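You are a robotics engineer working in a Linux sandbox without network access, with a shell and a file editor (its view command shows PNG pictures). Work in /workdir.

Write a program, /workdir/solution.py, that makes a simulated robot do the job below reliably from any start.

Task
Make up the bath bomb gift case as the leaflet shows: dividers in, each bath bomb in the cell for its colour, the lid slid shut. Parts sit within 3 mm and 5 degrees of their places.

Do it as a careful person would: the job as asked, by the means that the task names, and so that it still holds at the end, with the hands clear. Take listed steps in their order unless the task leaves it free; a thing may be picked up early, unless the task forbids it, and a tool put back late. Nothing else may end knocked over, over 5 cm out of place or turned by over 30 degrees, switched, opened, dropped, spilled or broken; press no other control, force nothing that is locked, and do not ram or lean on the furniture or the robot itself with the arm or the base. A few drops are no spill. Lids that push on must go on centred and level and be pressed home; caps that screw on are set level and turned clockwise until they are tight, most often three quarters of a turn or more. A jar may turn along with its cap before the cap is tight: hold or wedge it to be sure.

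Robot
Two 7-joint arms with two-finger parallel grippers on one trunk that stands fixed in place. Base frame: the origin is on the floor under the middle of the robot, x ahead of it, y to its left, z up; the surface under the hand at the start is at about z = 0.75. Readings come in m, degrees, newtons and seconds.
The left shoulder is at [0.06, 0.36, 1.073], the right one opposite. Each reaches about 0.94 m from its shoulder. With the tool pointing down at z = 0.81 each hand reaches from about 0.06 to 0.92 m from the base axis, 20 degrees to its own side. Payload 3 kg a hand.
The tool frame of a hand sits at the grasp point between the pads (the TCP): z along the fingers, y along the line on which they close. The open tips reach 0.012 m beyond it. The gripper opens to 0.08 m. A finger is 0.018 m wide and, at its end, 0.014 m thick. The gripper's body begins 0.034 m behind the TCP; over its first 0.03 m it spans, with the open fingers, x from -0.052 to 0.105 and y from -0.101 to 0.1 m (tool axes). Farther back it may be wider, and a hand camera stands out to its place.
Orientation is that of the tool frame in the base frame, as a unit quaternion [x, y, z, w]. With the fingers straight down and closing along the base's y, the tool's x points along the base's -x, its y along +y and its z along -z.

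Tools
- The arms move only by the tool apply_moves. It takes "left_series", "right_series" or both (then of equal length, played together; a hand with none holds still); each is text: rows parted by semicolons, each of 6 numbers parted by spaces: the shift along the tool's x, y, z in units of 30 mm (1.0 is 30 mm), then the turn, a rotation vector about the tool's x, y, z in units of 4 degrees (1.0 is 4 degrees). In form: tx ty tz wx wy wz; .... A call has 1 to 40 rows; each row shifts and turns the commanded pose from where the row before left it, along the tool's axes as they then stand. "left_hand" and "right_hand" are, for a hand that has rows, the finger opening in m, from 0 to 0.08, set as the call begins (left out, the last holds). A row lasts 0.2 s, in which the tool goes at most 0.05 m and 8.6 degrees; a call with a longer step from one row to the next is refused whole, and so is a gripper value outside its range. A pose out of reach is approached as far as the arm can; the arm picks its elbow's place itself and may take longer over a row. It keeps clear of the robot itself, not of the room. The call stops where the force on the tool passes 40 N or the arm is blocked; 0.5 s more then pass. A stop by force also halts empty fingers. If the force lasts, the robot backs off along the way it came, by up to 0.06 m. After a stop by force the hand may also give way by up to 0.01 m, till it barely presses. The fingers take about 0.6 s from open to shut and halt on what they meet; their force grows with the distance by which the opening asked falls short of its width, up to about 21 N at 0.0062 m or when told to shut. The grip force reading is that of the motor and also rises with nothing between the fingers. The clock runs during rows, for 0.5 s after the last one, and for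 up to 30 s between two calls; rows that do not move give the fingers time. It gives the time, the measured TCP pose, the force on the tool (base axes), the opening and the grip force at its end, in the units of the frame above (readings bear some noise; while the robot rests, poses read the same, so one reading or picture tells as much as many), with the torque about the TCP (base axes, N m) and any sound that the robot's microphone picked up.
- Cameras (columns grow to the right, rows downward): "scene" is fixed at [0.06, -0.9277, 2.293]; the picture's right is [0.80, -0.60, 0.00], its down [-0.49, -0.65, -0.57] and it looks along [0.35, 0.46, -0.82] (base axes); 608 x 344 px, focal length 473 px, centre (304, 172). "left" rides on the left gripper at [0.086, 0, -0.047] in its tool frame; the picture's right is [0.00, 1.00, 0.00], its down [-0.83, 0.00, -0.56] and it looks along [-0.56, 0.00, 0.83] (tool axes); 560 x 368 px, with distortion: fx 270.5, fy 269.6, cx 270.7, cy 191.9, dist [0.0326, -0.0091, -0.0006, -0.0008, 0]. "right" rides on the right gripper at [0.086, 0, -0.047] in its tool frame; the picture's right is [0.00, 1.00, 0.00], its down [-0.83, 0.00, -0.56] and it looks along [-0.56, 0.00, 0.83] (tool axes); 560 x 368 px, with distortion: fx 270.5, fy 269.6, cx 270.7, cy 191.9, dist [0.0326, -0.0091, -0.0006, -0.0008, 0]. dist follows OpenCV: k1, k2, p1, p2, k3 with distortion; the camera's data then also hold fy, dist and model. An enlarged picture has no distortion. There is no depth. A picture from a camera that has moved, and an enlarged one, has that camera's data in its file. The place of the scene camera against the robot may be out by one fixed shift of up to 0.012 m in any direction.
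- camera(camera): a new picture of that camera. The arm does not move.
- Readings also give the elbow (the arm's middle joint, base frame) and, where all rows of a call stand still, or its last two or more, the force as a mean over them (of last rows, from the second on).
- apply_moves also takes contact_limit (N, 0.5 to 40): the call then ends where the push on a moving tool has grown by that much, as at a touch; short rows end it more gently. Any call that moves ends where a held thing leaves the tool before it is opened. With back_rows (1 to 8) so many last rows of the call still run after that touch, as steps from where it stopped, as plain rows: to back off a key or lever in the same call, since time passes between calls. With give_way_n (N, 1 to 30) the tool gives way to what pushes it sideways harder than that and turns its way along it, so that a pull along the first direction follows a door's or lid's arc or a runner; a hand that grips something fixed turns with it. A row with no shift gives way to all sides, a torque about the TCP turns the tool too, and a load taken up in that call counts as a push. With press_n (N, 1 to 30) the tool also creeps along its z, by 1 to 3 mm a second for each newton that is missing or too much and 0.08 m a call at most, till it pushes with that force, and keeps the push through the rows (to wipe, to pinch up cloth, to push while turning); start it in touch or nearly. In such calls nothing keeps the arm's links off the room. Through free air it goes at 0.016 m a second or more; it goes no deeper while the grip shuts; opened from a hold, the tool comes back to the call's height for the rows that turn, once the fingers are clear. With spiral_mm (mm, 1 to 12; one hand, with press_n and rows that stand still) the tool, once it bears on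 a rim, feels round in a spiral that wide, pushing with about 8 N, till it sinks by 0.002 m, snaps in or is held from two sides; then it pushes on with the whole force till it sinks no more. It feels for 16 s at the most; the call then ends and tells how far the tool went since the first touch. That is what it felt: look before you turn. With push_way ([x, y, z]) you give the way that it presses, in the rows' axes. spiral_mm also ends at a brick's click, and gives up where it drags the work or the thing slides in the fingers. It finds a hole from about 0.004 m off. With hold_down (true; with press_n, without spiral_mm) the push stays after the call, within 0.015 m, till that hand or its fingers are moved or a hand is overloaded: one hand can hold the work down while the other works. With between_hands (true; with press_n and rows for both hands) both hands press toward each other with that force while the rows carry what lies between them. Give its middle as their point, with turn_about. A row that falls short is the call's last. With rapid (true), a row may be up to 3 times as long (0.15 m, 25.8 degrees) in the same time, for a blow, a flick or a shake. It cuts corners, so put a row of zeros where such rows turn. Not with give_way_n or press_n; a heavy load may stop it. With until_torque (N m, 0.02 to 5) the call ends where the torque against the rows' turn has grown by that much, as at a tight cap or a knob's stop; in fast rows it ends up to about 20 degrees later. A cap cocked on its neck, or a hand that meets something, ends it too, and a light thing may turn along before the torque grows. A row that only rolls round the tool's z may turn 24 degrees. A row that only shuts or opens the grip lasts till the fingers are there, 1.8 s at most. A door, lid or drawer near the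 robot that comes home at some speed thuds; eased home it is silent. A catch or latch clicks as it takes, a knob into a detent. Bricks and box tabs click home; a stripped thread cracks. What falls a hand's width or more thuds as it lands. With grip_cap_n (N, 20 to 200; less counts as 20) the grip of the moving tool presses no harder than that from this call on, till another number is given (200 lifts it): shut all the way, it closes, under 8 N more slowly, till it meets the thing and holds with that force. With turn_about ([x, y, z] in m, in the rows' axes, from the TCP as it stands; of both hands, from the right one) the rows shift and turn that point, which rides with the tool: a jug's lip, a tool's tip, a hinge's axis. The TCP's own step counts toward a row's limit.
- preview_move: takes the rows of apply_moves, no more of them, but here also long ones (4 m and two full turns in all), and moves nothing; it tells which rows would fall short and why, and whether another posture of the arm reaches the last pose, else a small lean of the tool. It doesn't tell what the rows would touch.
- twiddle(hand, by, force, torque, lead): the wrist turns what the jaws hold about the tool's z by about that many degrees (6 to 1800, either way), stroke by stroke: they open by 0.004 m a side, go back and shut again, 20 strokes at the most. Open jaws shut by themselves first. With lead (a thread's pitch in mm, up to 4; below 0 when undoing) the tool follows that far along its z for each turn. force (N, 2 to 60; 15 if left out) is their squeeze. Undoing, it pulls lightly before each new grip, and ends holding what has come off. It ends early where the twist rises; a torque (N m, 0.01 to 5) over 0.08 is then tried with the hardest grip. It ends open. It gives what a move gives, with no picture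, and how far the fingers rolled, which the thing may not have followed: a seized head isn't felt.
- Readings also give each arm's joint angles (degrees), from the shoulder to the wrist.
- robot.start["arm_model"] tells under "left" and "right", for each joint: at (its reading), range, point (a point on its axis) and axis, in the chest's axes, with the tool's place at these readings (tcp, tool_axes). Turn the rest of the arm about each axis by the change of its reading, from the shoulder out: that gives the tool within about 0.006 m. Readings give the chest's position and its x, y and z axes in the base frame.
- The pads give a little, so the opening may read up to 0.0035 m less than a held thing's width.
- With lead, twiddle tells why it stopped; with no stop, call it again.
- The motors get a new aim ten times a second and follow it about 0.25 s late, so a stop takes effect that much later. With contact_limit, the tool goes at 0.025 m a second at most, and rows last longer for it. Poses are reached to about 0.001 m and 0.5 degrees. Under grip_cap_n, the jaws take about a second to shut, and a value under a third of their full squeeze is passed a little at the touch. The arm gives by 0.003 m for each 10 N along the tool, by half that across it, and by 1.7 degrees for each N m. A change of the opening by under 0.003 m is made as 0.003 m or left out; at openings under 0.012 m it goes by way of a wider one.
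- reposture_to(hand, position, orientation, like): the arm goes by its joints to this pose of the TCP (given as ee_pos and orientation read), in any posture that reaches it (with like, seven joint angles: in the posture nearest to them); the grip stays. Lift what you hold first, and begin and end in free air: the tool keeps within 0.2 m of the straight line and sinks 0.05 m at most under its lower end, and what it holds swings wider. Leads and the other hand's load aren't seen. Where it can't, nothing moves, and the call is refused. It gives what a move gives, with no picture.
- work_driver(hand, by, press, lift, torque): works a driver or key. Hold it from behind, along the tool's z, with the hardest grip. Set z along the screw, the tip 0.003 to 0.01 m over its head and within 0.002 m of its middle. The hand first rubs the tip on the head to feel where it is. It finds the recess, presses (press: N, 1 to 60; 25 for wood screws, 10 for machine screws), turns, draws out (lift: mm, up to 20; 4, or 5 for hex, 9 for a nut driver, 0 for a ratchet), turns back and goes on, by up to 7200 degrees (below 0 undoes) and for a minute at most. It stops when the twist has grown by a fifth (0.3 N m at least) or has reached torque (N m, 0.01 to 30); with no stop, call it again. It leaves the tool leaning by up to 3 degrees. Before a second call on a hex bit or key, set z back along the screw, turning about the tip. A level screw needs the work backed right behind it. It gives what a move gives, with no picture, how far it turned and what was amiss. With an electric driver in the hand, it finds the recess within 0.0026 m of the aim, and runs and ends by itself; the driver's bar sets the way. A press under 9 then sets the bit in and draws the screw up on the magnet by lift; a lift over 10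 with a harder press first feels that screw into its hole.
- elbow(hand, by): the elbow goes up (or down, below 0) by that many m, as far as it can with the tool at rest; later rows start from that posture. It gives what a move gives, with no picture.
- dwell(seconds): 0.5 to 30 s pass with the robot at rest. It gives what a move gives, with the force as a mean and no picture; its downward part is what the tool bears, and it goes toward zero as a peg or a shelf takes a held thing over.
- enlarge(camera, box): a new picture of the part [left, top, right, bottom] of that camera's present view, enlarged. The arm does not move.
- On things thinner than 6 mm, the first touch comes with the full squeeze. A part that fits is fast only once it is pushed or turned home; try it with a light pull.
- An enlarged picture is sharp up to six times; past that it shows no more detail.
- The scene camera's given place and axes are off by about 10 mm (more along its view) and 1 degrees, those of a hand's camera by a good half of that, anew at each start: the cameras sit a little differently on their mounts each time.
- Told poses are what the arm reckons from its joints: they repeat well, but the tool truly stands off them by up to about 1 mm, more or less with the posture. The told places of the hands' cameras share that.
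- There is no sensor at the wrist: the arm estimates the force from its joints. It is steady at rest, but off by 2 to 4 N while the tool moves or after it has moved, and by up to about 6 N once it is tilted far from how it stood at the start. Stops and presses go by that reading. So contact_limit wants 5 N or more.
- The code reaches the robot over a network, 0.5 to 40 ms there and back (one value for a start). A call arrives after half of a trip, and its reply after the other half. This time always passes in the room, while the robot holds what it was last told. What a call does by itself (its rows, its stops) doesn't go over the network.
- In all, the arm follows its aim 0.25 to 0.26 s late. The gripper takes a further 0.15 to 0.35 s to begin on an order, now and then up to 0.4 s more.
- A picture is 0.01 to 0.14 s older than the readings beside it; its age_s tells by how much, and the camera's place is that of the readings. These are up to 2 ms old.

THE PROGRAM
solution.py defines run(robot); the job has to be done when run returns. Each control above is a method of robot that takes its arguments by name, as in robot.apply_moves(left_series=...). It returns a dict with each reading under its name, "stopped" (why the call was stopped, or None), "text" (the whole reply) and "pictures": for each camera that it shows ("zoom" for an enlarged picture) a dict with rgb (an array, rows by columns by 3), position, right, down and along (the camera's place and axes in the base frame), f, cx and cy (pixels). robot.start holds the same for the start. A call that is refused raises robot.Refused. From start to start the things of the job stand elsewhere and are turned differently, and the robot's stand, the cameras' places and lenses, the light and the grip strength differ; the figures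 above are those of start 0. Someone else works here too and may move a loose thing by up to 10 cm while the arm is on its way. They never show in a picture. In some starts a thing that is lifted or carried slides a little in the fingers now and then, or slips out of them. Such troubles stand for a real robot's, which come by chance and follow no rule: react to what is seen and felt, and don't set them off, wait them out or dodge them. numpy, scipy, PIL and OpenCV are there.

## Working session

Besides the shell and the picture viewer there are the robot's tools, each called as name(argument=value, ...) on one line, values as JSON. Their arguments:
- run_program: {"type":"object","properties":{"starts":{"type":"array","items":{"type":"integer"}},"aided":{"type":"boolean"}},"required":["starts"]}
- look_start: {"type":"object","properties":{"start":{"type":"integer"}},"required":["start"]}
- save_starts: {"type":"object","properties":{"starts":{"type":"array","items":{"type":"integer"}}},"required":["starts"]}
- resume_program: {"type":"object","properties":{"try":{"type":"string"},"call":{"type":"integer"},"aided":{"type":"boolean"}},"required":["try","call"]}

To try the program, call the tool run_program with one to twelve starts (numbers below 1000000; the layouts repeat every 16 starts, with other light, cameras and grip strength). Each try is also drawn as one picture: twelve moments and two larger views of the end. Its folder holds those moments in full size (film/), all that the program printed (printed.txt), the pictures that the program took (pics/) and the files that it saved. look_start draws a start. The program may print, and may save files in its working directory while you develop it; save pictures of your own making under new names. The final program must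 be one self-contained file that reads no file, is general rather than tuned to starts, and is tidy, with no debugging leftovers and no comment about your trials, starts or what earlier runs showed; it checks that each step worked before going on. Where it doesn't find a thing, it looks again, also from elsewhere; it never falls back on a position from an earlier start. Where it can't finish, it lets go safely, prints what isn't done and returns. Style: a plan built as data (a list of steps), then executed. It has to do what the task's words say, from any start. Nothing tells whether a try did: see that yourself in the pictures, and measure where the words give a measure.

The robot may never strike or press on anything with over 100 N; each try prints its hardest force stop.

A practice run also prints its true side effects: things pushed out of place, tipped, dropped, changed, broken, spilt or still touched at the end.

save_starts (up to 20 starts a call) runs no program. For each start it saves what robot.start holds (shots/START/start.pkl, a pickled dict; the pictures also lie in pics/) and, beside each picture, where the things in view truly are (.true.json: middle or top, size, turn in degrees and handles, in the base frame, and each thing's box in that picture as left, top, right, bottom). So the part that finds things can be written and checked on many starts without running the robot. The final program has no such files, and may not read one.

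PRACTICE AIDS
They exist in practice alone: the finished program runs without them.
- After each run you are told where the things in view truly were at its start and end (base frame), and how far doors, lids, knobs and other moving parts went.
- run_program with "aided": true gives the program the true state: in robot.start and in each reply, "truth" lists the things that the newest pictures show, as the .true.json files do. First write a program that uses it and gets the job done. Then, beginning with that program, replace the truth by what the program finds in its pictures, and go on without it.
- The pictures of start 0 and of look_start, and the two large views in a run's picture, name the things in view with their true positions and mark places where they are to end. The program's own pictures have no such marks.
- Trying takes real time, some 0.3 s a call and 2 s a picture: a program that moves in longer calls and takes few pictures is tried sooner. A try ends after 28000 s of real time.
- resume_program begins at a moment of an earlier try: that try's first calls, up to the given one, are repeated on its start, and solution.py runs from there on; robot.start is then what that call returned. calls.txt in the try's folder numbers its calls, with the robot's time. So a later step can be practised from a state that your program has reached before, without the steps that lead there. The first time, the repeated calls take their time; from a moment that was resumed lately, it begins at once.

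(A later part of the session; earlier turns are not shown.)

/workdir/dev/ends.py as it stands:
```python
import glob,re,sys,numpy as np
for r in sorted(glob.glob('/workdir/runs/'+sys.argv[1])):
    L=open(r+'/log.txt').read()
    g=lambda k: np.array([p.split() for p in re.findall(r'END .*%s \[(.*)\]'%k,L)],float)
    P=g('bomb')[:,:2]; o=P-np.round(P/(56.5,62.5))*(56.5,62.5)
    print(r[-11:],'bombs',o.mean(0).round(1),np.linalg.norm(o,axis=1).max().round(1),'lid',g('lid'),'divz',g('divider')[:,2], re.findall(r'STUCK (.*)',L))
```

```bash
cd /workdir; cat src/p3_job.py
```

```text
# ---------------------------------------------------------------- the job

EYE_PLAY = (12, 12, 12, 1, 1, 1)
IN_HAND = (3, 3, 1, 2, 1, 1)
ANY_HEIGHT = range(-15, 16, 3)
FOUND = 0.55  # the least share of its edges by which a thing counts as seen
TRAY_PLAY = 41  # how far from its place the tray may be left
LID_OUT = 195.5  # the lid's front edge then lies on the ledge, just short of the lips
DEEPEST = TABLE + RIM - 31  # any lower, the body of the gripper would meet the rim


def box_corners(pose, x, y, heights):
    return carry(pose, [(s * x, t * y, z) for s in BOTH for t in BOTH for z in heights])


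def on_table(pose):
    return nudge(*pose[:2, 3], TABLE, rz=heading(pose))


class Job:
    def __init__(self, robot):
        readings = dict(robot.start)
        self.left, self.right = Arm(robot, "left", readings), Arm(robot, "right", readings)
        self.refused = robot.Refused
        self.case = self.case_home = self.tray = self.tray_home = None
        self.tray_known = self.lid_on = False
        self.dividers = []
        self.bombs = []
        self.missed_holds = []

    @property
    def case_shape(self):
        return CASES[len(self.dividers)]

    def use(self, side):
        """This arm, with the other one out of its way."""
        arm, other = (self.left, self.right) if side == "left" else (self.right, self.left)
        other.park()
        return arm

    def let_go(self):
        for arm in (self.left, self.right):
            arm.put_back()

    def stand_clear(self):
        for arm in (self.left, self.right):
            arm.park()

    def look_again(self):
        """Forget where the loose things were, and find the case anew."""
        self.tray_known, self.bombs = False, []
        self.find_case()
        if self.left.calibrated and not self.lid_on and not self.workable(self.case):
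            self.bring_case()

    # ---- the case

    def find_case(self):
        arm = self.use("left")
        for x, y in ((500, 100), (500, -50), (600, 200), (400, 100)):
            arm.travel(down(x, y, TABLE + 370), opening=80)
            guess = nudge(x + 200, y - 100, TABLE)
            view = arm.view(box_corners(guess, 200, 280, (0, RIM)))
            pose, support = locate(view, self.case_shape, guess, 220, 25, FREE)
            log("find_case", pose, support, [view], self.case_shape)  #DEV
            if support > FOUND:
                self.case = on_table(pose)
                self.case_home = self.case if self.case_home is None else self.case_home
                return
        raise Stuck("the case was not found")

    def calibrate(self, side, looks):
        """Work out how the hand's camera sits on its mount, from views of the case from several sides."""
        arm = self.use(side)
        arm.eye, self.case = np.eye(4), on_table(self.case)
        corners = box_corners(np.eye(4), 90, 100, (LEDGE,))
        views, seen = [], []
        for yaw, pitch, aside in looks:
            arm.look(carry(self.case, (0, 0, 45)) + carry(nudge(rz=yaw), (0, aside, 0)), 270, yaw, pitch, opening=80)
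            view = arm.view(box_corners(self.case, 115, 125, (20, RIM)))
            pose, support = locate(view, self.case_shape, self.case, 40, 3, FREE, ANY_HEIGHT)
            log("cal", pose, support, [view], self.case_shape)  #DEV
            if support < FOUND:
                raise Stuck("the case is not where it was")
            views.append(view)
            seen.append(carry(inv(view.camera) @ pose, corners))

        def misses(x):
            placed = carry(self.case @ nudge(x[0], x[1], rz=x[2]), corners)
            return np.ravel([carry(view.told @ nudge(*x[3:]), points) - placed for view, points in zip(views, seen)])

        x = np.zeros(9)
        for tolerance in (100, 3, 1):
            x = solve(misses, x, (50, 50, 10) + EYE_PLAY, tolerance)
        miss = abs(misses(x)).max()
        if miss > 4:
            raise Stuck("the views of the case disagree")
        self.case = self.case @ nudge(x[0], x[1], rz=x[2])
        arm.eye, arm.calibrated = nudge(*x[3:]), True
        log("calibrated %s eye %s miss %.1f" % (side, gap(np.eye(4), arm.eye).round(2), miss), self.case)  #DEV
        arm.balance = np.median([balance(view, self.case) for view in views], axis=0)

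    def see_case(self, arm, blockers=()):
        """Bring the case's pose up to date from where the hand is."""
        view = arm.view(box_corners(self.case, 100, 110, (20, RIM)))
        own = view.blockers + list(blockers)
        view.blockers = own + [(nudge(*centre), BOMB_BOX) for _, centre in self.bombs]
        pose, support = refine(view, self.case_shape, self.case)
        moved = locate(view, self.case_shape, self.case, 12, 3)
        if moved[1] > support + 0.06:
            pose, support = moved
        log("see_case", pose, support, [view], self.case_shape)  #DEV
        if support < FOUND:
            raise Stuck("the case is not where it was")
        self.case = pose
        view.blockers = own + [(pose, self.case_shape.boxes)]
        view.blockers += [(pose @ seat, shape.boxes) for shape, seat in self.dividers]
        return view

    def workable(self, case):
        left = [case @ down(x, y, z) for x, y in ((SLOT_X, 0), (0, -SLOT_Y)) for z in (35, 110)]
        right = [self.right.leaning(case @ down(CELL_X, y, z), lean, carry(case, (CELL_X, y, z)))
                 for y, z, lean in ((CELL_Y, 65, 8), (CELL_Y, 110, 8), (0, 50, 4))]
        return all(map(self.left.reaches, left)) and all(map(self.right.reaches, right))

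    def bring_case(self):
        """Draw the case toward the robot by its end wall until both hands reach into it."""
        if self.workable(self.case) and abs(heading(self.case)) < 8:
            return
        arm = self.use("left")
        holds = [down(x, 99, LEDGE - 1) @ nudge(ry=-lean) for x, lean in ((-28, 0), (-55, 0), (-55, 10))]
        hold = next((hold for hold in holds if arm.reaches(self.case @ hold)), holds[-1])
        arm.travel(raised(self.case @ hold, 110), opening=30)
        self.see_case(arm)
        goal = nudge(*self.case[:3, 3])
        while not self.workable(nudge(x=4) @ goal):
            goal = nudge(x=-2) @ goal
        arm.move(raised(self.case @ hold, 25))
        arm.touch_down(self.case @ hold)
        arm.take("the wall of the case", 5, 13)
        arm.move(goal @ hold, pace=8)
        arm.release()
        self.case = goal
        arm.travel(raised(self.case @ hold, 110))
        self.see_case(arm)
        if not self.workable(self.case):
            raise Stuck("the case is still out of reach")

    # ---- the tray with the dividers and the lid

    def find_tray(self):
        arm = self.use("left")
        middle = nudge(-35, 270) @ self.case_home if self.tray is None else self.tray
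        for x, y in ((0, 0), (90, 0), (-90, 0), (0, 100), (0, -100)):
            pose = nudge(middle[0, 3] + x, middle[1, 3] + y, TABLE)
            for reach, turn in ((130, 20), (15, 3)):
                arm.look(pose[:3, 3], 400, 0, 22, opening=80)
                view = arm.view(box_corners(pose, 170 + reach, 135 + reach, (18,)))
                pose, support = locate(view, TRAY, pose, reach, turn, FLAT, count=1)
                log("tray", pose, support, [view], TRAY)  #DEV
            if support > 0.6:
                self.tray, self.tray_known = pose, True
                return
        raise Stuck("the tray with the dividers and the lid was not found")

    @property
    def tray_drawn(self):
        """How much nearer to the robot the tray stands than it did at first."""
        return self.tray_home[0, 3] - self.tray[0, 3]

    def pull_tray(self, shape, pose):
        """Draw the tray by this divider until the hand reaches the last one and stays clear of the leaflet.

        True if that was needed.
        """
        arm = self.left
        by = max(0, 35 - self.tray_drawn)
        while not arm.reaches(nudge(x=-by) @ self.tray @ down(148, 12, 36)):
            by += 2
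        if by > 6:
            self.take_divider(shape, pose)
            arm.move(nudge(x=-by) @ arm.pose, pace=8)
            arm.release()
            self.tray = nudge(x=-by) @ self.tray
        return by > 6

    def push_tray_back(self):
        arm = self.use("left")
        if not self.tray_known:
            self.find_tray()
        if self.tray_drawn < TRAY_PLAY:
            return
        hold, push = self.tray @ down(-159, 0, 23, -90), nudge(x=self.tray_drawn - 10)
        arm.travel(raised(hold, 30), opening=36)
        arm.touch_down(hold)
        arm.take("the rim of the tray", 1, 16)
        arm.move(push @ hold, pace=8)
        arm.release()
        self.tray = push @ self.tray
        self.find_tray()
        if self.tray_drawn > TRAY_PLAY:
            raise Stuck("the tray did not go back")

    # ---- dividers

    def divider_in_tray(self, shape, holder):
        """The pose of the divider in this holder, or None if the holder is empty."""
        arm = self.left
        guess = self.tray @ nudge(holder, 0, 36)
        arm.travel(raised(guess @ nudge(-50, 15) @ shape.hold, 84), opening=11)
        view = arm.view(box_corners(guess, 15, shape.half + 12, (0, -DIVIDER_HEIGHT)))
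        poses = [guess @ nudge(x, y, rz=yaw)
                 for x in range(-6, 7) for y in range(-6, 7) for yaw in (-1, -0.5, 0, 0.5, 1)]
        pose, support = sweep(view, shape, poses, LEVEL)
        log("divider %s" % gap(guess, pose).round(1), pose, support, [view], shape)  #DEV
        if support < FOUND:
            return None
        self.tray = on_table(pose @ nudge(-holder, gap(pose, guess)[1]))
        self.tray_home = self.tray if self.tray_home is None else self.tray_home
        return pose

    def divider_in_case(self, shape, seat):
        """By how much each end of the divider stands proud of its seat."""
        arm = self.left
        arm.look(carry(self.case @ seat, (0, 0, 0)), 220, -45, 30, opening=0)
        view = self.see_case(arm)
        seat = self.case @ seat
        poses = [seat @ nudge(z=(a + b) / 2, rx=np.degrees((a - b) / 2 / shape.half))
                 for a in np.arange(0, 30, 1.5) for b in np.arange(0, 30, 1.5)]
        pose, support = sweep(view, shape, poses, (0.5, 3, 2, 1, 0.3, 0.3))
        rises = carry(inv(seat) @ pose, [(0, s * shape.half, 0) for s in BOTH])[:, 2]
        log("in case %s" % rises.round(1), pose, support, [view], shape)  #DEV
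        if support < FOUND:
            raise Stuck("the divider is seen neither in its holder nor in its slots")
        return rises

    def take_divider(self, shape, pose):
        """Grip the divider where it stands. Gives its pose in the hand."""
        arm = self.left
        by_rim = gap(self.tray, pose)[0] > 130
        hold = pose @ nudge(x=-1.0 * by_rim) @ shape.hold
        arm.travel(raised(hold, 30), opening=11)
        arm.align(raised(hold, 30), (1, 0.4, 1, 0.6, 0.3, 0.5))
        if by_rim:  # the far finger only passes the rim of the tray when it lies close to the divider
            arm.advance(gap(arm.pose, hold)[2] - 11, contact_limit=15)
            arm.send([np.zeros(6)] * 5, 5)
        arm.advance(gap(arm.pose, hold)[2], pace=4, contact_limit=12)
        arm.take("the divider", 2, 6)
        offset = gap(arm.view().tool @ inv(shape.hold), pose)
        return inv(shape.hold) @ nudge(*offset * (0, 1, 1, 1, 0, 0))  # the pads centre it and set it straight

    def divider_in_hand(self, shape, held):
        """The divider's pose in the hand, put right sideways by the hand's own camera."""
        arm = self.left
        view = arm.view(carry(arm.pose @ held, [(s * 12, y, 0) for s in BOTH for y in (shape.half + 8, 25)]))
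        pose, support = refine(view, shape, view.tool @ held, (1, 0.05, 0.05, 0.02, 0.1, 0.5), (1.5, 1, 0.5))
        log("held %s" % gap(inv(shape.hold), inv(view.tool) @ pose).round(2), pose, support, [view], shape)  #DEV
        return inv(view.tool) @ pose

    def insert_divider(self, shape, held, seat):
        """Lower the divider into its slots, as far as the gripper can go, and let it sink from there."""
        arm = self.left
        over_rim, over_liner = RIM - FLOOR + 6, LINER - FLOOR + 5
        for height in (CARRY - 25, over_rim):
            arm.travel(raised(self.case @ seat @ inv(held), height), pace=25)
            arm.check_load()
            self.see_case(arm, [(arm.pose @ held, shape.boxes * (2, 1.02, 1))])
        goal = self.case @ seat @ inv(held)
        for tolerance, start, end in (((0.3, 0.6, 1, 0.3, 0.25, 0.3), over_rim, goal[2, 3] + over_liner),
                                      ((LOOSE, 0.17, LOOSE, LOOSE, LOOSE, 0.08), over_liner, DEEPEST)):
            arm.align(raised(goal, start), tolerance)
            arm.check_load()
            if not arm.advance(arm.pose[2, 3] - end, pace=3, contact_limit=12):
                raise Stuck("the divider met something on its way down")
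        arm.release()

    def seat_divider(self, shape, seat):
        """See that the divider is down in its slots, and press on it with shut fingers while it is not."""
        arm = self.left
        for _ in range(4):
            rises = self.divider_in_case(shape, seat)
            if rises.max() < 2:
                self.dividers.append((shape, seat))
                return
            top = self.case @ seat @ down(0, np.clip(4 * (rises[0] - rises[1]), -15, 15), 12, -90)
            arm.travel(raised(top, rises.max() + 5))
            arm.advance(rises.max() + 7, pace=3, contact_limit=12)
        raise Stuck("the divider does not go down into its slots")

    def fit_divider(self, shape, holder, x, y, yaw):
        arm = self.use("left")
        seat = nudge(x, y, FLOOR + DIVIDER_HEIGHT, rz=yaw)
        if not self.tray_known:
            self.find_tray()
        pose = self.divider_in_tray(shape, holder)
        if pose is not None and self.pull_tray(shape, pose):
            pose = self.divider_in_tray(shape, holder)
        if pose is not None:
            held = self.take_divider(shape, pose)
            arm.lift(CARRY)
            self.insert_divider(shape, self.divider_in_hand(shape, held), seat)
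        self.seat_divider(shape, seat)

    # ---- bombs

    def over_case(self, centre):
        return (abs(carry(inv(self.case), centre)[:2]) < (94, 103)).all()

    def cell_of(self, centre):
        x, y, z = carry(inv(self.case), centre)
        if self.over_case(centre) and z < LINER + 5:
            return round(x / CELL_X), round(y / CELL_Y)
        return None

    def see_cells(self):
        """Bring the list of bombs up to date for those in the case."""
        arm = self.use("right")
        arm.look(carry(self.case, (0, 0, LINER)), 240, 0, 10, opening=80)
        view = self.see_case(arm)
        seen = [bomb for bomb in bombs_in(view) if self.over_case(bomb[1])]
        log("cells %s" % [(c[0], self.cell_of(p)) for c, p in seen], None, None, [view], [p for _, p in seen])  #DEV
        self.bombs = seen + [bomb for bomb in self.bombs if not self.over_case(bomb[1])]
        return view

    def spare_bombs(self, colour):
        """Bombs of this colour that are not in a cell of theirs: those seen before, then those of new looks."""
        for look in (None, ("right", 20, -310), ("right", -120, -100), ("right", 60, -520), ("left", 0, 250),
                     ("right", 130, -150), ("right", -150, -600), ("left", -120, 450)):
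            if look:
                arm = self.use(look[0])
                arm.look((self.case[0, 3] + look[1], self.case[1, 3] + look[2], TABLE), 420, 0, 25, opening=80)
                view = arm.view()
                seen = [bomb for bomb in bombs_in(view) if not self.over_case(bomb[1]) and bomb[1][0] < 1000]
                log("bombs %s" % [(c[0], p.round().tolist()) for c, p in seen], None, None, [view], [p for _, p in seen])  #DEV
                self.bombs = seen + [bomb for bomb in self.bombs if self.over_case(bomb[1])]
            spare = [centre for kind, centre in self.bombs
                     if kind == colour and self.cell_of(centre) not in CELLS[colour]]
            yield from sorted(spare, key=lambda centre: norm(centre - self.case[:3, 3]))

    def bomb_hold(self, arm, centre):
        """The pose and the opening for a grip that is low and little turned, with the hand clear of the rest."""
        others = np.array([other for _, other in self.bombs if norm(other - centre) > 30] + [np.zeros(3)])
        hand = [(x, s * y, z) for s in BOTH for x in (-10, 0, 10) for y, z in ((29, 12), (43, 12), (43, -6), (53, -20))]
        hand += [(x, y, -34) for x in range(-30, 106, 15) for y in range(-100, 101, 20) if x < 35 or abs(y) < 35]
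        choices = []
        for yaw in range(-90, 91, 5):
            for above in (2, 10, 18):
                hold = arm.leaning(down(*centre[:2], max(centre[2] + above, TABLE + 32), yaw), 25, centre)
                points = carry(hold, hand)
                room = min(norm(points[:, None] - others, axis=2).min() - BOMB_RADIUS,
                           (abs(carry(inv(self.case), points)) - (94, 103, RIM)).max(1).min())
                missed = sum(norm(gap(hold, other)) < 25 for other in self.missed_holds)
                choices.append((min(room, 4) - 0.02 * abs(yaw) - 0.3 * above - 5 * missed, hold))
        return max(choices, key=lambda choice: choice[0])[1], 58

    def take_bomb(self, colour, centres):
        """Grip the first of these bombs that a close look bears out. Gives the arm and the bomb's middle in hand."""
        for centre in centres:
            far = self.right.leaning(down(*centre), 20, centre)
            arm = self.use("right" if self.right.reaches(far) else "left")
            hold, opening = self.bomb_hold(arm, centre)
            arm.travel(hold @ nudge(z=-80), opening)
            view = arm.view(box_corners(nudge(*centre), 45, 45, (0,)))
            near = [seen for kind, seen in bombs_in(view, centre[2]) if kind == colour and norm(seen - centre) < 25]
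            self.bombs = [bomb for bomb in self.bombs if norm(bomb[1] - centre) > 20]
            if not near:
                log("bomb missing", None, None, [view], [centre])  #DEV
                continue
            centre, support = fit_bomb(view, near, radii=(2, 1.5, 1))
            log("bomb", nudge(*centre), support, [view], [centre])  #DEV
            hold, opening = self.bomb_hold(arm, centre)
            self.missed_holds.append(hold)
            arm.move(hold @ nudge(z=-38), opening=opening)
            if not arm.advance(gap(arm.pose, hold)[2], contact_limit=15):
                raise Stuck("the hand met something on its way to the bomb")
            arm.take("the bomb", 30, 48)
            self.missed_holds.pop()
            return arm, carry(inv(arm.pose), centre) * (1, 0, 1)
        raise Stuck("no %s bomb was found" % colour)

    def set_bomb(self, arm, held, colour, cell):
        """Let the bomb go over the middle of the cell, as low as the walls allow."""
        x, y = cell[0] * CELL_X, cell[1] * CELL_Y
        lowest = {0: LINER + 4.5, 1: LEDGE + 2, -1: RIM + 2}[cell[1]]

        def over_cell(tips):
            pose = self.case @ down(x, y, tips + 12) @ nudge(-held[0], -held[1])
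            pose = arm.leaning(pose, 12, carry(pose, held))
            return raised(pose, TABLE + tips - box_corners(pose, 9, 40, (12,))[:, 2].min())

        arm.travel(over_cell(100), pace=25)
        self.see_case(arm, [(arm.pose @ nudge(*held), BOMB_BOX * 1.1)])
        view = arm.view(box_corners(arm.pose @ nudge(*held), 30, 30, (0,)))
        guesses = carry(view.tool, [held + (x, 0, z) for x in (-4, 0, 4) for z in (-3, 1, 5, 9)])
        centre, support = fit_bomb(view, guesses, (3, 3, 3))
        log("in hand %s %s" % (held.round(1), carry(inv(view.tool), centre).round(1)), nudge(*centre), support, [view], [centre])  #DEV
        if support > FOUND:
            held = carry(inv(view.tool), centre)
        if arm.opening > 25:
            above = over_cell(lowest) @ nudge(z=-14)
            arm.move(above, pace=15)
            arm.align(above, (0.6, 0.6, 1.5, 2, 2, 2))
            arm.advance(gap(arm.pose, over_cell(lowest))[2], contact_limit=12)
            note("release", carry(inv(self.case) @ arm.pose, held).round(1) - (x, y, 0))  #DEV
        arm.release(8, 100 - lowest)
        if cell[0] < 0:
            arm.move(nudge(x=40) @ arm.pose)
        view = self.see_case(arm)
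        self.bombs += [bomb for bomb in bombs_in(view) if self.cell_of(bomb[1]) == cell]
        if not self.filled(colour, cell):
            log("not in cell", None, None, [view], [])  #DEV
            raise Stuck("the bomb is not in its cell")

    def filled(self, colour, cell):
        return any(kind == colour and self.cell_of(centre) == cell for kind, centre in self.bombs)

    def place_bomb(self, colour, cell):
        if not self.bombs:
            self.see_cells()
        if not self.filled(colour, cell):
            self.set_bomb(*self.take_bomb(colour, self.spare_bombs(colour)), colour, cell)

    def roll_bomb(self, centre, middle):
        """Roll a bomb to the middle of its cell under the shut fingers; it goes half as far as they do."""
        arm = self.right
        touch = arm.leaning(down(*centre) @ nudge(z=-BOMB_RADIUS - 10), 12, centre)
        arm.travel(touch @ nudge(z=-20), opening=0)
        arm.align(touch @ nudge(z=-20), (1.5, 1.5, 0.7, 2, 2, 2))
        arm.advance(gap(arm.pose, touch)[2], pace=4)
        arm.move(nudge(*2 * (middle - centre)) @ arm.pose, pace=2)
        arm.advance(-20)

    def centre_bombs(self):
        """See that every cell has its bomb, and roll those that lie off the middle."""
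        for _ in range(4):
            view = self.see_cells()
            if not all(self.filled(colour, cell) for colour, cell in FILLING):
                for colour, cell in FILLING:
                    self.place_bomb(colour, cell)
                continue
            middles = [carry(self.case, (x * CELL_X, y * CELL_Y, FLOOR + BOMB_RADIUS)) for _, (x, y) in FILLING]
            around = np.array([(x, y, 0) for x in (-2.5, 0, 2.5) for y in (-4, 0, 4)])
            centres = [fit_bomb(view, middle + around, (10, 10, 0.1), in_cell=True)[0] for middle in middles]
            note("offsets", (np.array(centres) - middles)[:, :2].round(1).tolist())  #DEV
            off = [(centre, middle) for centre, middle in zip(centres, middles) if norm(centre - middle) > 1.8]
            if not off:
                return
            for centre, middle in off:
                self.roll_bomb(centre, middle)
        raise Stuck("the bombs do not all lie in the middle of their cells")

    # ---- the lid

    def lid_at(self, out, rise=0.0):
        """The lid's pose when it is slid out this far."""
        return self.case @ nudge(0, out + 1.5, LEDGE + rise)

    def find_lid(self):
        arm = self.use("left")
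        guess = self.tray @ LID_ON_TRAY
        for distance, reach, turn, play, rises in ((260, 20, 4, LEVEL, (0,)), (380, 130, 30, FREE, (-22, -8, 0, 14))):
            arm.look(guess[:3, 3], distance, 0, 25, opening=80)
            view = arm.view(box_corners(guess, 90 + reach, 100 + reach, (0, 20)))
            pose, support = locate(view, LID, guess, reach, turn, play, rises)
            log("lid", pose, support, [view], LID)  #DEV
            if support > FOUND:
                return pose
        raise Stuck("the lid was not found")

    def lid_on_case(self):
        """The pose of the lid over the cells: in its grooves, or riding on one rail or on both."""
        arm = self.use("left")
        arm.look(carry(self.case, (0, 0, LEDGE)), 260, 0, 25, opening=80)
        view = self.see_case(arm)
        view.blockers = view.blockers[:1]
        poses = [self.lid_at(out, rise) @ nudge(x, ry=roll) for rise, roll in ((5, 3.2), (0, 0), (5, -3.2), (10, 0))
                 for out in range(-3, 25) for x in range(-3, 4)]
        pose, support = sweep(view, LID, poses, (2, 2, 1, 0.5, 0.5, 1))
        log("lid shut %s" % gap(self.lid_at(0), pose).round(2), pose, support, [view], LID)  #DEV
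        if support < FOUND:
            raise Stuck("the lid is not seen on the case")
        return pose

    def take_lid(self, pose):
        """Grip the lid by its handle. Gives its pose in the hand."""
        arm = self.left
        hold = pose @ down(0, HANDLE_Y, 17.5)
        arm.travel(hold @ nudge(z=-25), opening=28)
        arm.touch_down(hold)
        arm.take("the handle of the lid", 8, 15)
        return inv(arm.pose) @ pose

    def lid_in_hand(self, held):
        """The lid's pose in the left hand, as the right camera sees it before the case's open end."""
        self.left.check_load()
        hand = [(self.left.pose, HAND_BOXES)]
        self.see_case(self.right, hand)
        guess = self.left.pose @ held
        view = self.right.view(box_corners(guess, 95, 105, (-10, 10)))
        view.blockers += hand
        about = nudge(0, HANDLE_Y, 12)
        poses = [guess @ about @ nudge(x, 0, z, rx=sag) @ inv(about)
                 for x in range(-3, 4) for z in range(-2, 3) for sag in np.arange(-4, 4.1, 0.5)]
        pose, support = max(refine(view, LID, guess, IN_HAND), sweep(view, LID, poses, IN_HAND), key=lambda fit: fit[1])
        log("lid held %s" % gap(guess, pose).round(2), pose, support, [view], LID)  #DEV
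        if support < FOUND:
            raise Stuck("the lid is not seen in the hand")
        return inv(self.left.pose) @ pose

    def start_lid(self, held):
        """Lay the lid's front edge on the ledge, swaying so that it drops between the rails, and start it
        under their lips."""
        def nose_down(out, x=0.0, rise=0.0):
            return self.lid_at(out, rise - 0.5) @ nudge(x, rx=0.6) @ inv(held)

        for sway in (3.5, 5):
            zigzag = ((0, 9), (sway, 7), (-sway, 5), (sway, 3), (-sway, 1), (0, 0))
            self.left.move(*[nose_down(LID_OUT, x, rise) for x, rise in zigzag], pace=3)
            self.left.move(nose_down(LID_OUT - 21), pace=4, contact_limit=15)
            lid = self.left.pose @ self.lid_in_hand(held)
            _, y, z = carry(inv(self.case) @ lid, [(s * 89, -100.5, 0) for s in BOTH]).max(0)
            note("front edge", round(y, 1), round(z, 1))  #DEV
            if y < 81 and z < LEDGE + 3.5:
                return
            self.left.move(nose_down(LID_OUT), pace=4)
        raise Stuck("the lid does not go into its grooves")

    def slide_lid(self, held):
        arm = self.left
        arm.lift(100)
        arm.move(self.lid_at(LID_OUT, 30) @ inv(held), pace=15)
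        self.right.look(carry(self.case, (0, 110, LEDGE)), 280, 45, 30, opening=80)
        held = self.lid_in_hand(held)
        arm.move(self.lid_at(LID_OUT, 14) @ inv(held), pace=8)
        held = self.lid_in_hand(held)
        try:
            self.start_lid(held)
            self.right.park()
            arm.move(*[self.lid_at(out, 0.2) @ inv(held) for out in (140, -2)], contact_limit=15)
            if gap(self.lid_at(0), arm.pose @ held)[1] > 10:
                raise Stuck("the lid jams in its grooves")
        except Stuck:
            arm.move(self.lid_at(LID_OUT + 5, 0.2) @ inv(held), pace=8)
            self.right.park()
            raise
        arm.release(12)

    def is_shut(self, lid):
        _, y, z = abs(carry(inv(self.lid_at(0)) @ lid, [(s * 89, 0, 0) for s in BOTH])).max(0)
        return y < 2.2 and z < 4

    def shut_lid(self):
        arm = self.left
        if self.lid_on:
            lid = self.lid_on_case()
            if self.is_shut(lid):
                return
            held = self.take_lid(lid)
            arm.move(self.case @ nudge(y=LID_OUT) @ inv(self.case) @ arm.pose, pace=8)
            arm.taken_at, self.lid_on = self.tray @ LID_ON_TRAY @ inv(held), False
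        else:
            held = self.take_lid(self.find_lid())
        self.slide_lid(held)
        self.lid_on = True
        if not self.is_shut(self.lid_on_case()):
            raise Stuck("the lid is not shut")
```

```bash
cd /workdir; python3 dev/ends.py '028*'; grep -n "offsets" runs/028_start58/log.txt; grep -n "^END" runs/028_start58/log.txt
```

```text
028_start57 bombs [-0.3 -0.1] 1.1 lid [[-1.  1. 63.]] divz [21. 21. 21. 21.] ['the load slid in the fingers', 'the load slid in the fingers']
028_start58 bombs [0.2 0. ] 2.5 lid [[-51. 263.  32.]] divz [21. 21. 21. 21.] ['the bombs do not all lie in the middle of their cells', 'the bombs do not all lie in the middle of their cells', 'the bombs do not all lie in the middle of their cells', 'the bombs do not all lie in the middle of their cells', 'the bombs do not all lie in the middle of their cells']
028_start59 bombs [0.  0.3] 1.7 lid [[-0.9  1.1 63. ]] divz [21. 21. 21. 21.] []
028_start60 bombs [ 0.2 -0.3] 1.6 lid [[ 0.  1. 63.]] divz [21. 21. 21. 21.] ['the lid is not shut']
028_start61 bombs [ 0.3 -0.2] 1.7 lid [[-1.  1. 63.]] divz [21. 21. 21. 21.] []
028_start62 bombs [0.8 0.3] 1.6 lid [[ 1.  1. 63.]] divz [21. 21. 21. 21.] []
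028_start63 bombs [0.  0.8] 1.8 lid [[-1.  2. 63.]] divz [21. 21. 21. 21.] []
028_start64 bombs [-0.2  1. ] 1.8 lid [[ 1.  2. 63.]] divz [21. 21. 21. 21.] []
028_start65 bombs [ 0.6 -0.3] 1.6 lid [[-101.  273.   32.]] divz [21. 21. 21. 21.] ['the bomb is not in its cell', 'no yellow bomb was found', 'no yellow bomb was found', 'no yellow bomb was found', 'no yellow bomb was found', 'no yellow bomb was found']
028_start66 bombs [0.8 0.4] 1.6 lid [[ 1.  1. 63.]] divz [21. 21. 21. 21.] []
028_start67 bombs [-0.3  0.6] 1.6 lid [[-1.  2. 63.]] divz [21. 21. 21. 21.] []
028_start68 bombs [-0.1 -0.1] 1.1 lid [[-1.  1. 63.]] divz [21. 21. 21. 21.] []
397:offsets [[0.3, 0.0], [3.2, 0.3], [-0.2, -0.2], [0.0, 0.8], [-0.5, -0.0], [3.4, 0.3], [3.3, -0.6], [0.8, -0.2], [-0.3, 0.5]]
416:offsets [[-1.2, -1.4], [-0.6, -0.8], [-1.3, -1.2], [-1.1, -0.5], [-2.1, -1.5], [-0.9, -1.1], [-0.9, -0.9], [-0.2, -1.2], [-1.6, -0.6]]
430:offsets [[-0.8, -0.5], [-1.5, -1.7], [-1.6, -2.2], [-2.1, -1.4], [-1.0, -1.0], [-1.4, -1.7], [-1.8, -1.9], [-0.7, -2.0], [-2.3, -1.4]]
475:offsets [[-2.1, -1.7], [-0.0, 0.2], [0.7, 1.8], [-0.6, -0.6], [-3.0, -2.9], [1.3, 1.7], [-1.0, -0.8], [0.9, 0.7], [0.0, -0.4]]
507:offsets [[-0.9, -0.6], [-1.0, -0.8], [-0.7, -1.0], [-1.4, -1.6], [-0.8, -1.0], [-0.7, -0.8], [-2.0, -1.9], [0.2, -0.1], [-0.8, -1.8]]
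526:offsets [[-1.9, -1.4], [-1.0, -0.8], [-0.0, -0.4], [-0.3, -0.2], [-2.3, -2.5], [0.1, 0.0], [-0.5, -0.4], [0.7, 0.6], [-0.2, 0.4]]
540:offsets [[-0.9, -0.4], [-1.9, -1.8], [-0.7, -1.1], [-0.9, -1.0], [-0.8, -1.5], [-0.5, -0.6], [-1.4, -1.5], [0.2, -0.1], [-0.9, -0.4]]
556:offsets [[-2.3, -1.8], [-0.6, -0.6], [-1.2, -1.5], [-2.0, -2.1], [-2.3, -2.9], [0.1, -0.1], [-1.2, -0.5], [-0.3, -0.6], [-1.9, -1.3]]
593:offsets [[-0.4, -0.7], [-1.0, -1.0], [0.5, -0.0], [-0.8, -0.7], [-1.2, -1.4], [0.2, 0.0], [-2.3, -1.7], [-0.2, -0.7], [-0.1, -0.4]]
607:offsets [[-1.5, -1.7], [-1.9, -1.9], [-0.3, -0.8], [-1.6, -1.5], [-1.2, -0.7], [-0.4, -0.7], [-0.7, -0.3], [-0.9, -1.4], [-0.9, -1.2]]
630:offsets [[-1.4, -0.6], [-0.0, -0.2], [0.3, -0.2], [-1.1, -1.2], [-2.9, -2.4], [0.9, 0.6], [-1.9, -1.7], [-0.5, -0.9], [-1.2, -1.5]]
649:offsets [[-2.2, -1.3], [-0.7, -0.9], [-0.0, -0.5], [-1.5, -1.7], [-1.2, -0.7], [0.6, 0.4], [-0.3, -0.0], [-0.8, -1.4], [-1.5, -0.8]]
671:offsets [[-0.5, -0.2], [-0.8, -1.0], [0.1, -0.5], [-0.7, -0.8], [-2.4, -1.9], [0.9, 0.6], [-1.1, -1.0], [-0.7, -1.2], [-1.4, -0.9]]
682:offsets [[-0.9, -0.6], [-1.1, -1.4], [-0.1, -0.5], [-0.9, -1.1], [-0.7, -0.3], [0.7, 0.5], [-1.5, -1.4], [-0.8, -1.4], [-1.6, -1.2]]
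703:offsets [[-2.1, -1.7], [-0.3, -0.8], [-0.1, -0.8], [-1.8, -1.9], [-2.0, -1.5], [1.4, 0.9], [-0.8, -0.2], [-1.1, -1.6], [-1.2, -0.7]]
729:offsets [[-0.9, -0.5], [-0.8, -1.3], [-0.3, -0.8], [-0.7, -0.9], [-1.8, -1.5], [1.5, 0.9], [-1.9, -1.4], [-0.2, -0.2], [-1.4, -1.0]]
749:offsets [[-1.8, -1.5], [-1.7, -2.2], [-1.1, -1.5], [-1.5, -1.8], [-1.0, -0.8], [0.6, 0.3], [-0.6, -0.4], [-0.9, -1.0], [-1.7, -2.1]]
780:offsets [[-1.2, -0.9], [-0.1, 0.4], [1.2, 0.9], [-0.4, 0.1], [-3.0, -2.8], [2.4, 1.7], [-1.8, -1.7], [0.3, 0.3], [-0.2, 0.6]]
801:offsets [[-2.3, -1.9], [-1.0, -0.6], [0.6, 0.2], [-1.2, -0.8], [-1.3, -0.7], [-0.5, -0.8], [-0.6, -0.6], [-0.4, -0.5], [-1.1, -0.3]]
810:offsets [[-0.0, -0.2], [-1.6, -1.2], [0.2, -0.3], [-1.6, -1.3], [-1.9, -1.3], [-1.1, -1.4], [-1.2, -1.3], [-0.8, -1.1], [-1.6, -0.9]]
835:END wooden gift case [ 0.  0. 31.] -90.0 0
836:END long divider [-28.   0.  21.] -90.0 0
837:END short divider [ 0. 32. 21.] 0.0 0
838:END long divider [29.  1. 21.] -90.0 0
839:END short divider [  1. -31.  21.] 0.0 0
840:END pink bath bomb [56.  0. 27.] -56.0 5
841:END pink bath bomb [-56.  63.  27.] -57.0 9
842:END yellow bath bomb [-56.   0.  27.] -88.0 2
843:END blue bath bomb [ 0.  0. 27.] -66.0 5
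844:END yellow bath bomb [-2. 61. 27.] -87.0 15
845:END pink bath bomb [  2. -62.  27.] -153.0 3
846:END blue bath bomb [55. 62. 27.] -61.0 5
847:END blue bath bomb [-55. -62.  27.] -88.0 7
848:END yellow bath bomb [ 58. -62.  27.] 170.0 6
849:END sliding lid [-51. 263.  32.] -90.0 0
850:END white kit tray [  41. -249.    9.] -88.0 0
```

```bash
cd /workdir; grep -n "cells \[\|not in cell\|STUCK" runs/028_start65/log.txt | cut -c1-250 | head -30; grep -n "cells \[" runs/028_start58/log.txt | cut -c1-40,200-260 | head; grep -n "lid" runs/028_start60/log.txt | cut -c1-200
```

```text
212:cells []    #040
345:not in cell    #070
346:STUCK the bomb is not in its cell
354:cells [('p', (0, -1)), ('p', (1, 0)), ('p', (-1, 1)), ('b', (0, 0)), ('b', (1, 1)), ('b', (-1, -1)), ('y', (0, 1))]    #073
398:cells [('p', (0, -1)), ('p', (1, 0)), ('p', (-1, 1)), ('b', (0, 0)), ('b', (1, 1)), ('b', (-1, -1)), ('y', (-1, 0)), ('y', (0, 1))]    #084
416:STUCK no yellow bomb was found
423:cells [('p', (0, -1)), ('p', (1, 0)), ('p', (-1, 1)), ('b', (0, 0)), ('b', (1, 1)), ('b', (-1, -1)), ('y', (-1, 0)), ('y', (0, 1))]    #094
441:STUCK no yellow bomb was found
448:cells [('p', (0, -1)), ('p', (1, 0)), ('p', (-1, 1)), ('b', (0, 0)), ('b', (1, 1)), ('b', (-1, -1)), ('y', (-1, 0)), ('y', (0, 1))]    #104
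468:STUCK no yellow bomb was found
475:cells [('p', (0, -1)), ('p', (1, 0)), ('p', (-1, 1)), ('b', (0, 0)), ('b', (1, 1)), ('b', (-1, -1)), ('y', (-1, 0)), ('y', (0, 1))]    #115
493:STUCK no yellow bomb was found
500:cells [('p', (0, -1)), ('p', (1, 0)), ('p', (-1, 1)), ('b', (0, 0)), ('b', (1, 1)), ('b', (-1, -1)), ('y', (-1, 0)), ('y', (0, 1))]    #125
518:STUCK no yellow bomb was found
212:cells []    #041
396:cells [('p', (1, 0)), ('p', (0, -1))
415:cells [('p', (0, -1)), ('p', (1, 0))
429:cells [('p', (0, -1)), ('p', (1, 0))
474:cells [('p', (0, -1)), ('p', (-1, 1)
506:cells [('p', (0, -1)), ('p', (1, 0))
525:cells [('p', (0, -1)), ('p', (1, 0))
539:cells [('p', (0, -1)), ('p', (1, 0))
555:cells [('p', (0, -1)), ('p', (-1, 1)
592:cells [('p', (0, -1)), ('p', (1, 0))
415:===== slide the lid shut
418:lid [592.16 316.03 771.5 ] yaw 0.71 sup 0.97  #082
425:      TRUTH in hand sliding lid [1.0, -94.0, 8.0] 0
427:lid held [-0.87 -1.73  1.17  0.3   0.59  0.03] [671.21 247.45 835.57] yaw 0.28 sup 0.84  #084
430:lid held [ 0.11 -0.21  0.78 -0.12  0.22  0.06] [670.53 248.91 817.93] yaw -0.23 sup 0.84  #086
433:      TRUTH in hand sliding lid [0.0, -94.0, 6.0] 0
435:lid held [ 0.15  0.03  1.48 -0.82  0.63 -0.22] [670.37 227.62 803.95] yaw -0.21 sup 0.93  #088
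443:lid shut [ 0.66  2.53 -0.46 -0.01  0.26 -0.15] [671.18  54.6  802.68] yaw -0.08 sup 0.97  #090
444:STUCK the lid is not shut
445:===== slide the lid shut
450:lid shut [ 0.66  2.53 -0.4   0.03  0.18 -0.12] [671.44  54.41 803.23] yaw -0.03 sup 0.96  #093
458:      TRUTH in hand sliding lid [1.0, -94.0, 8.0] 0
460:lid held [-1.32  1.2   0.3  -0.52 -0.3  -0.16] [669.02 248.91 834.23] yaw -0.07 sup 0.85  #095
463:lid held [ 0.47  1.63 -1.2   0.17  0.08  0.13] [670.69 250.15 816.06] yaw -0.06 sup 0.95  #097
467:lid held [ 0.18 -0.15  0.05 -0.25 -0.25 -0.05] [670.17 227.71 802.67] yaw 0.12 sup 0.96  #099
475:lid shut [-0.2  -0.32 -0.47  0.03  0.16 -0.03] [670.42  51.02 802.75] yaw 0.02 sup 0.93  #101
498:END sliding lid [ 0.  1. 63.] -90.0 0
```

```bash
cd /workdir; sed -n 390,480p runs/028_start58/log.txt | cut -c1-190
```

```text
   mv r t=434.1 n=4 [ 731.3 -157.4  827.1] yaw 0.5 F [-1.9, 1.7, 1.5] open 51.6 0.1  
   mv r t=435.5 n=4 [ 730.6 -158.   861.8] yaw 0.5 F [-0.9, 0.5, 0.7] open 51.6 0.0  
see_case [675.02 -96.1  750.36] yaw 0.33 sup 0.97  #078
===== check all the cells
   mv r t=437.3 n=5 [692.1 -95.9 944. ] yaw 0.1 F [-1.0, -0.1, -1.5] open 79.9 0.0  
see_case [674.92 -96.05 750.01] yaw 0.38 sup 0.97  #079
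cells [('p', (1, 0)), ('p', (0, -1)), ('p', (-1, 1)), ('b', (-1, -1)), ('b', (0, 0)), ('b', (1, 1)), ('y', (-1, 0)), ('y', (0, 1)), ('y', (1, -1))]    #080
offsets [[0.3, 0.0], [3.2, 0.3], [-0.2, -0.2], [0.0, 0.8], [-0.5, -0.0], [3.4, 0.3], [3.3, -0.6], [0.8, -0.2], [-0.3, 0.5]]
   mv r t=440.6 n=6 [621.3 -33.  829.5] yaw -0.2 F [0.1, 1.1, 0.8] open 0.0 33.6  
      align [ 0.46 -0.52 -0.66 -0.18 -0.28 -0.12]
   mv r t=442.3 n=6 [622.3 -32.7 812.5] yaw -0.1 F [-1.5, 0.8, 5.1] open 0.0 34.0  
   mv r t=443.9 n=5 [615.7 -33.4 812.6] yaw -0.2 F [0.6, 1.5, 5.4] open 0.0 33.9  
   mv r t=445.6 n=6 [614.8 -34.1 829.7] yaw -0.2 F [-0.6, 1.3, -1.2] open 0.0 33.3  
   mv r t=447.5 n=7 [ 622.8 -158.5  830.4] yaw 0.0 F [-1.5, 1.5, 0.6] open 0.0 34.3  
      align [ 0.7   0.31 -0.03  0.21  0.04  0.04]
   mv r t=449.4 n=7 [ 624.  -157.7  812.5] yaw 0.0 F [-2.5, 2.4, 7.6] open 0.0 34.0  
   mv r t=450.9 n=5 [ 617.5 -158.8  812.5] yaw 0.0 F [-0.5, 0.2, 7.0] open 0.0 33.5  
   mv r t=452.7 n=6 [ 615.8 -158.9  829.4] yaw 0.0 F [-0.3, 2.2, 0.5] open 0.0 34.2  
   mv r t=454.6 n=7 [677.4 -33.8 829.8] yaw 0.1 F [-0.3, -0.4, 1.0] open 0.0 33.9  
      align [-0.06 -0.2  -0.46  0.21  0.05  0.08]
   mv r t=456.3 n=6 [678.7 -33.6 812.8] yaw 0.0 F [-3.9, 1.8, 8.3] open 0.0 34.2  
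   mv r t=457.9 n=5 [672.  -32.  812.5] yaw 0.0 F [-0.8, 0.2, 8.1] open 0.0 34.2  
   mv r t=459.6 n=6 [670.9 -32.6 830.1] yaw 0.0 F [-1.6, 1.2, 0.4] open 0.0 34.0  
   mv r t=461.3 n=6 [692.7 -95.6 942.4] yaw 0.2 F [0.2, 1.9, -0.3] open 79.7 0.0  
see_case [674.23 -95.94 750.29] yaw 0.37 sup 0.97  #081
cells [('p', (0, -1)), ('p', (1, 0)), ('p', (-1, 1)), ('b', (-1, -1)), ('b', (0, 0)), ('b', (1, 1)), ('y', (-1, 0)), ('y', (0, 1)), ('y', (1, -1))]    #082
offsets [[-1.2, -1.4], [-0.6, -0.8], [-1.3, -1.2], [-1.1, -0.5], [-2.1, -1.5], [-0.9, -1.1], [-0.9, -0.9], [-0.2, -1.2], [-1.6, -0.6]]
   mv r t=464.6 n=6 [729.6 -96.9 831.1] yaw 0.1 F [-1.2, 2.7, 1.5] open 0.0 34.0  
      align [ 0.16  0.15  0.41 -0.05 -0.01  0.15]
   mv r t=466.6 n=7 [730.3 -96.2 812.6] yaw 0.1 F [-1.2, 1.3, 3.5] open 0.0 33.9  
   mv r t=467.7 n=3 [732.6 -93.7 812.4] yaw 0.2 F [-3.2, 0.5, 4.2] open 0.0 34.5  
   mv r t=469.4 n=6 [731.5 -93.7 829.6] yaw 0.1 F [-1.0, 0.6, 0.3] open 0.0 33.5  
   mv r t=470.9 n=5 [728.7 -34.9 830. ] yaw 0.1 F [-1.8, 1.6, 0.7] open 0.0 34.1  
      align [ 0.72  0.21 -0.32 -0.08 -0.02  0.14]
   mv r t=472.7 n=6 [728.8 -34.6 812.7] yaw 0.1 F [-1.9, 2.5, 3.3] open 0.0 34.7  
   mv r t=474.0 n=4 [732.8 -32.  812.7] yaw 0.1 F [-2.6, 1.2, 6.6] open 0.0 34.1  
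   mv r t=475.7 n=6 [732.6 -32.2 830.2] yaw 0.1 F [-0.6, 2.2, -0.7] open 0.0 34.5  
   mv r t=477.6 n=6 [691.7 -94.7 943.7] yaw -0.2 F [-1.9, 1.1, 0.9] open 79.9 0.0  
see_case [674.79 -95.79 750.29] yaw 0.36 sup 0.96  #083
cells [('p', (0, -1)), ('p', (1, 0)), ('p', (-1, 1)), ('b', (-1, -1)), ('b', (0, 0)), ('b', (1, 1)), ('y', (-1, 0)), ('y', (0, 1)), ('y', (1, -1))]    #084
offsets [[-0.8, -0.5], [-1.5, -1.7], [-1.6, -2.2], [-2.1, -1.4], [-1.0, -1.0], [-1.4, -1.7], [-1.8, -1.9], [-0.7, -2.0], [-2.3, -1.4]]
   mv r t=480.9 n=6 [615.7 -36.7 830.3] yaw 0.2 F [-2.8, 1.0, 1.2] open 0.0 34.1  
      align [-0.82  1.11 -0.16 -0.15 -0.36  0.19]
   mv r t=482.9 n=7 [616.  -36.  812.7] yaw 0.2 F [-0.8, 1.1, 5.0] open 0.0 34.3  
   mv r t=484.2 n=4 [618.4 -32.8 812.5] yaw 0.2 F [-3.1, 0.0, 6.2] open 0.0 33.8  
   mv r t=485.9 n=6 [618.4 -33.2 830. ] yaw 0.2 F [-1.2, 1.9, 0.5] open 0.0 33.9  
   mv r t=487.8 n=7 [ 673.1 -160.7  830.7] yaw -0.2 F [-1.0, 0.5, 0.9] open 0.0 34.1  
      align [-0.32  0.3   0.09  0.04  0.18 -0.17]
   mv r t=489.8 n=7 [ 674.2 -160.   812.5] yaw -0.2 F [-0.2, 0.0, 5.2] open 0.0 34.4  
   mv r t=491.1 n=4 [ 677.1 -155.4  812.8] yaw -0.2 F [-1.3, -0.3, 3.9] open 0.0 34.4  
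   mv r t=492.8 n=6 [ 676.6 -155.8  830.7] yaw -0.2 F [-0.7, 0.7, -1.9] open 0.0 34.2  
   mv r t=494.3 n=5 [672.7 -97.2 829.8] yaw 0.3 F [-2.9, 1.2, 1.4] open 0.0 33.8  
      align [-0.   -0.09 -0.69 -0.19 -0.2   0.27]
   mv r t=496.1 n=6 [672.8 -96.9 812.5] yaw 0.3 F [-0.2, 0.3, 3.5] open 0.0 34.3  
   mv r t=497.4 n=4 [677.8 -94.4 812.6] yaw 0.2 F [-2.6, 0.8, 6.7] open 0.0 33.6  
   mv r t=499.1 n=6 [676.8 -94.1 830.7] yaw 0.2 F [-1.5, 0.5, -1.1] open 0.0 33.5  
   mv r t=500.8 n=6 [ 616.8 -160.3  829.9] yaw -0.2 F [-1.0, 1.2, 0.9] open 0.0 34.0  
      align [-0.58  0.03 -0.84  0.2  -0.09 -0.22]
   mv r t=502.4 n=5 [ 617.1 -160.6  831.4] yaw -0.3 F [-1.3, 1.8, -0.6] open 0.0 34.2  
      align [-0.17  0.41  0.78  0.2  -0.07 -0.21]
   mv r t=503.9 n=5 [ 617.  -160.7  831.2] yaw -0.3 F [-2.3, 1.4, 1.4] open 0.0 33.8  
      align [-0.27  0.51  0.58  0.2  -0.07 -0.21]
   mv r t=505.9 n=7 [ 618.3 -160.4  812.5] yaw -0.3 F [-1.5, 1.5, 8.1] open 0.0 33.8  
   mv r t=507.2 n=4 [ 620.9 -157.2  812.3] yaw -0.3 F [-1.2, 0.1, 6.8] open 0.0 33.9  
   mv r t=508.9 n=6 [ 619.7 -156.5  829.6] yaw -0.2 F [-0.6, 0.0, -0.6] open 0.0 33.8  
   mv r t=510.8 n=7 [673.1 -35.2 830.2] yaw 0.1 F [-1.9, 1.0, 0.4] open 0.0 34.6  
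      align [ 0.32  0.26 -0.31 -0.1  -0.01  0.13]
   mv r t=512.8 n=7 [673.1 -35.  812.5] yaw 0.1 F [-1.8, -0.6, 9.8] open 0.0 34.1  
   mv r t=514.1 n=4 [676.7 -31.4 812.6] yaw 0.1 F [-4.1, 0.2, 9.1] open 0.0 34.0  
   mv r t=515.8 n=6 [675.9 -31.6 829.9] yaw 0.1 F [-1.9, 1.9, 1.1] open 0.0 33.8  
   mv r t=517.5 n=6 [617.9 -98.4 830.8] yaw 0.1 F [0.0, 1.0, 2.1] open 0.0 33.6  
      align [ 0.13  0.23  0.31 -0.08  0.02  0.09]
   mv r t=519.5 n=7 [618.6 -97.8 812.5] yaw 0.1 F [-1.0, 1.8, 5.1] open 0.0 34.1  
   mv r t=520.8 n=4 [619.5 -94.4 812.4] yaw 0.1 F [-1.9, 1.1, 6.1] open 0.0 33.7  
   mv r t=522.5 n=6 [619.5 -93.8 830.2] yaw 0.1 F [-0.5, 1.8, -2.1] open 0.0 34.0  
   mv r t=524.4 n=7 [ 728.7 -160.3  829.8] yaw -0.2 F [-2.3, 1.6, -1.0] open 0.0 34.2  
      align [-0.49  0.95 -0.96 -0.12 -0.14 -0.23]
   mv r t=526.0 n=5 [ 728.9 -160.4  831.1] yaw -0.2 F [-1.3, 0.9, 0.5] open 0.0 34.4  
      align [-0.15  0.93  0.62 -0.1  -0.08 -0.22]
   mv r t=527.9 n=7 [ 729.9 -159.7  812.6] yaw -0.2 F [-3.0, 1.9, 5.0] open 0.0 33.6  
   mv r t=529.2 n=4 [ 734.  -157.1  812.4] yaw -0.2 F [-2.1, 1.8, 4.3] open 0.0 33.9  
   mv r t=531.0 n=6 [ 733.7 -157.4  830.1] yaw -0.2 F [-1.5, 1.1, -0.6] open 0.0 33.9  
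   mv r t=532.7 n=6 [691.4 -95.9 944.2] yaw 0.0 F [0.5, -0.4, 0.4] open 79.7 0.0  
see_case [674.62 -96.   750.24] yaw 0.35 sup 0.96  #085
cells [('p', (0, -1)), ('p', (-1, 1)), ('p', (1, 0)), ('b', (-1, -1)), ('b', (0, 0)), ('b', (1, 1)), ('y', (-1, 0)), ('y', (0, 1)), ('y', (1, -1))]    #086
offsets [[-2.1, -1.7], [-0.0, 0.2], [0.7, 1.8], [-0.6, -0.6], [-3.0, -2.9], [1.3, 1.7], [-1.0, -0.8], [0.9, 0.7], [0.0, -0.4]]
   mv r t=535.9 n=6 [728.3 -98.  829.6] yaw 0.0 F [-1.1, 0.4, 0.0] open 0.0 34.0  
      align [-0.66  0.55 -0.76 -0.41 -0.36 -0.03]
   mv r t=537.5 n=5 [728.3 -97.9 829.7] yaw -0.1 F [-2.2, 2.1, 1.8] open 0.0 34.2  
      align [-0.66  0.47 -0.56 -0.4  -0.36 -0.04]
   mv r t=539.2 n=6 [729.3 -97.8 812.4] yaw 0.0 F [-2.2, -0.1, 4.3] open 0.0 33.9  
```

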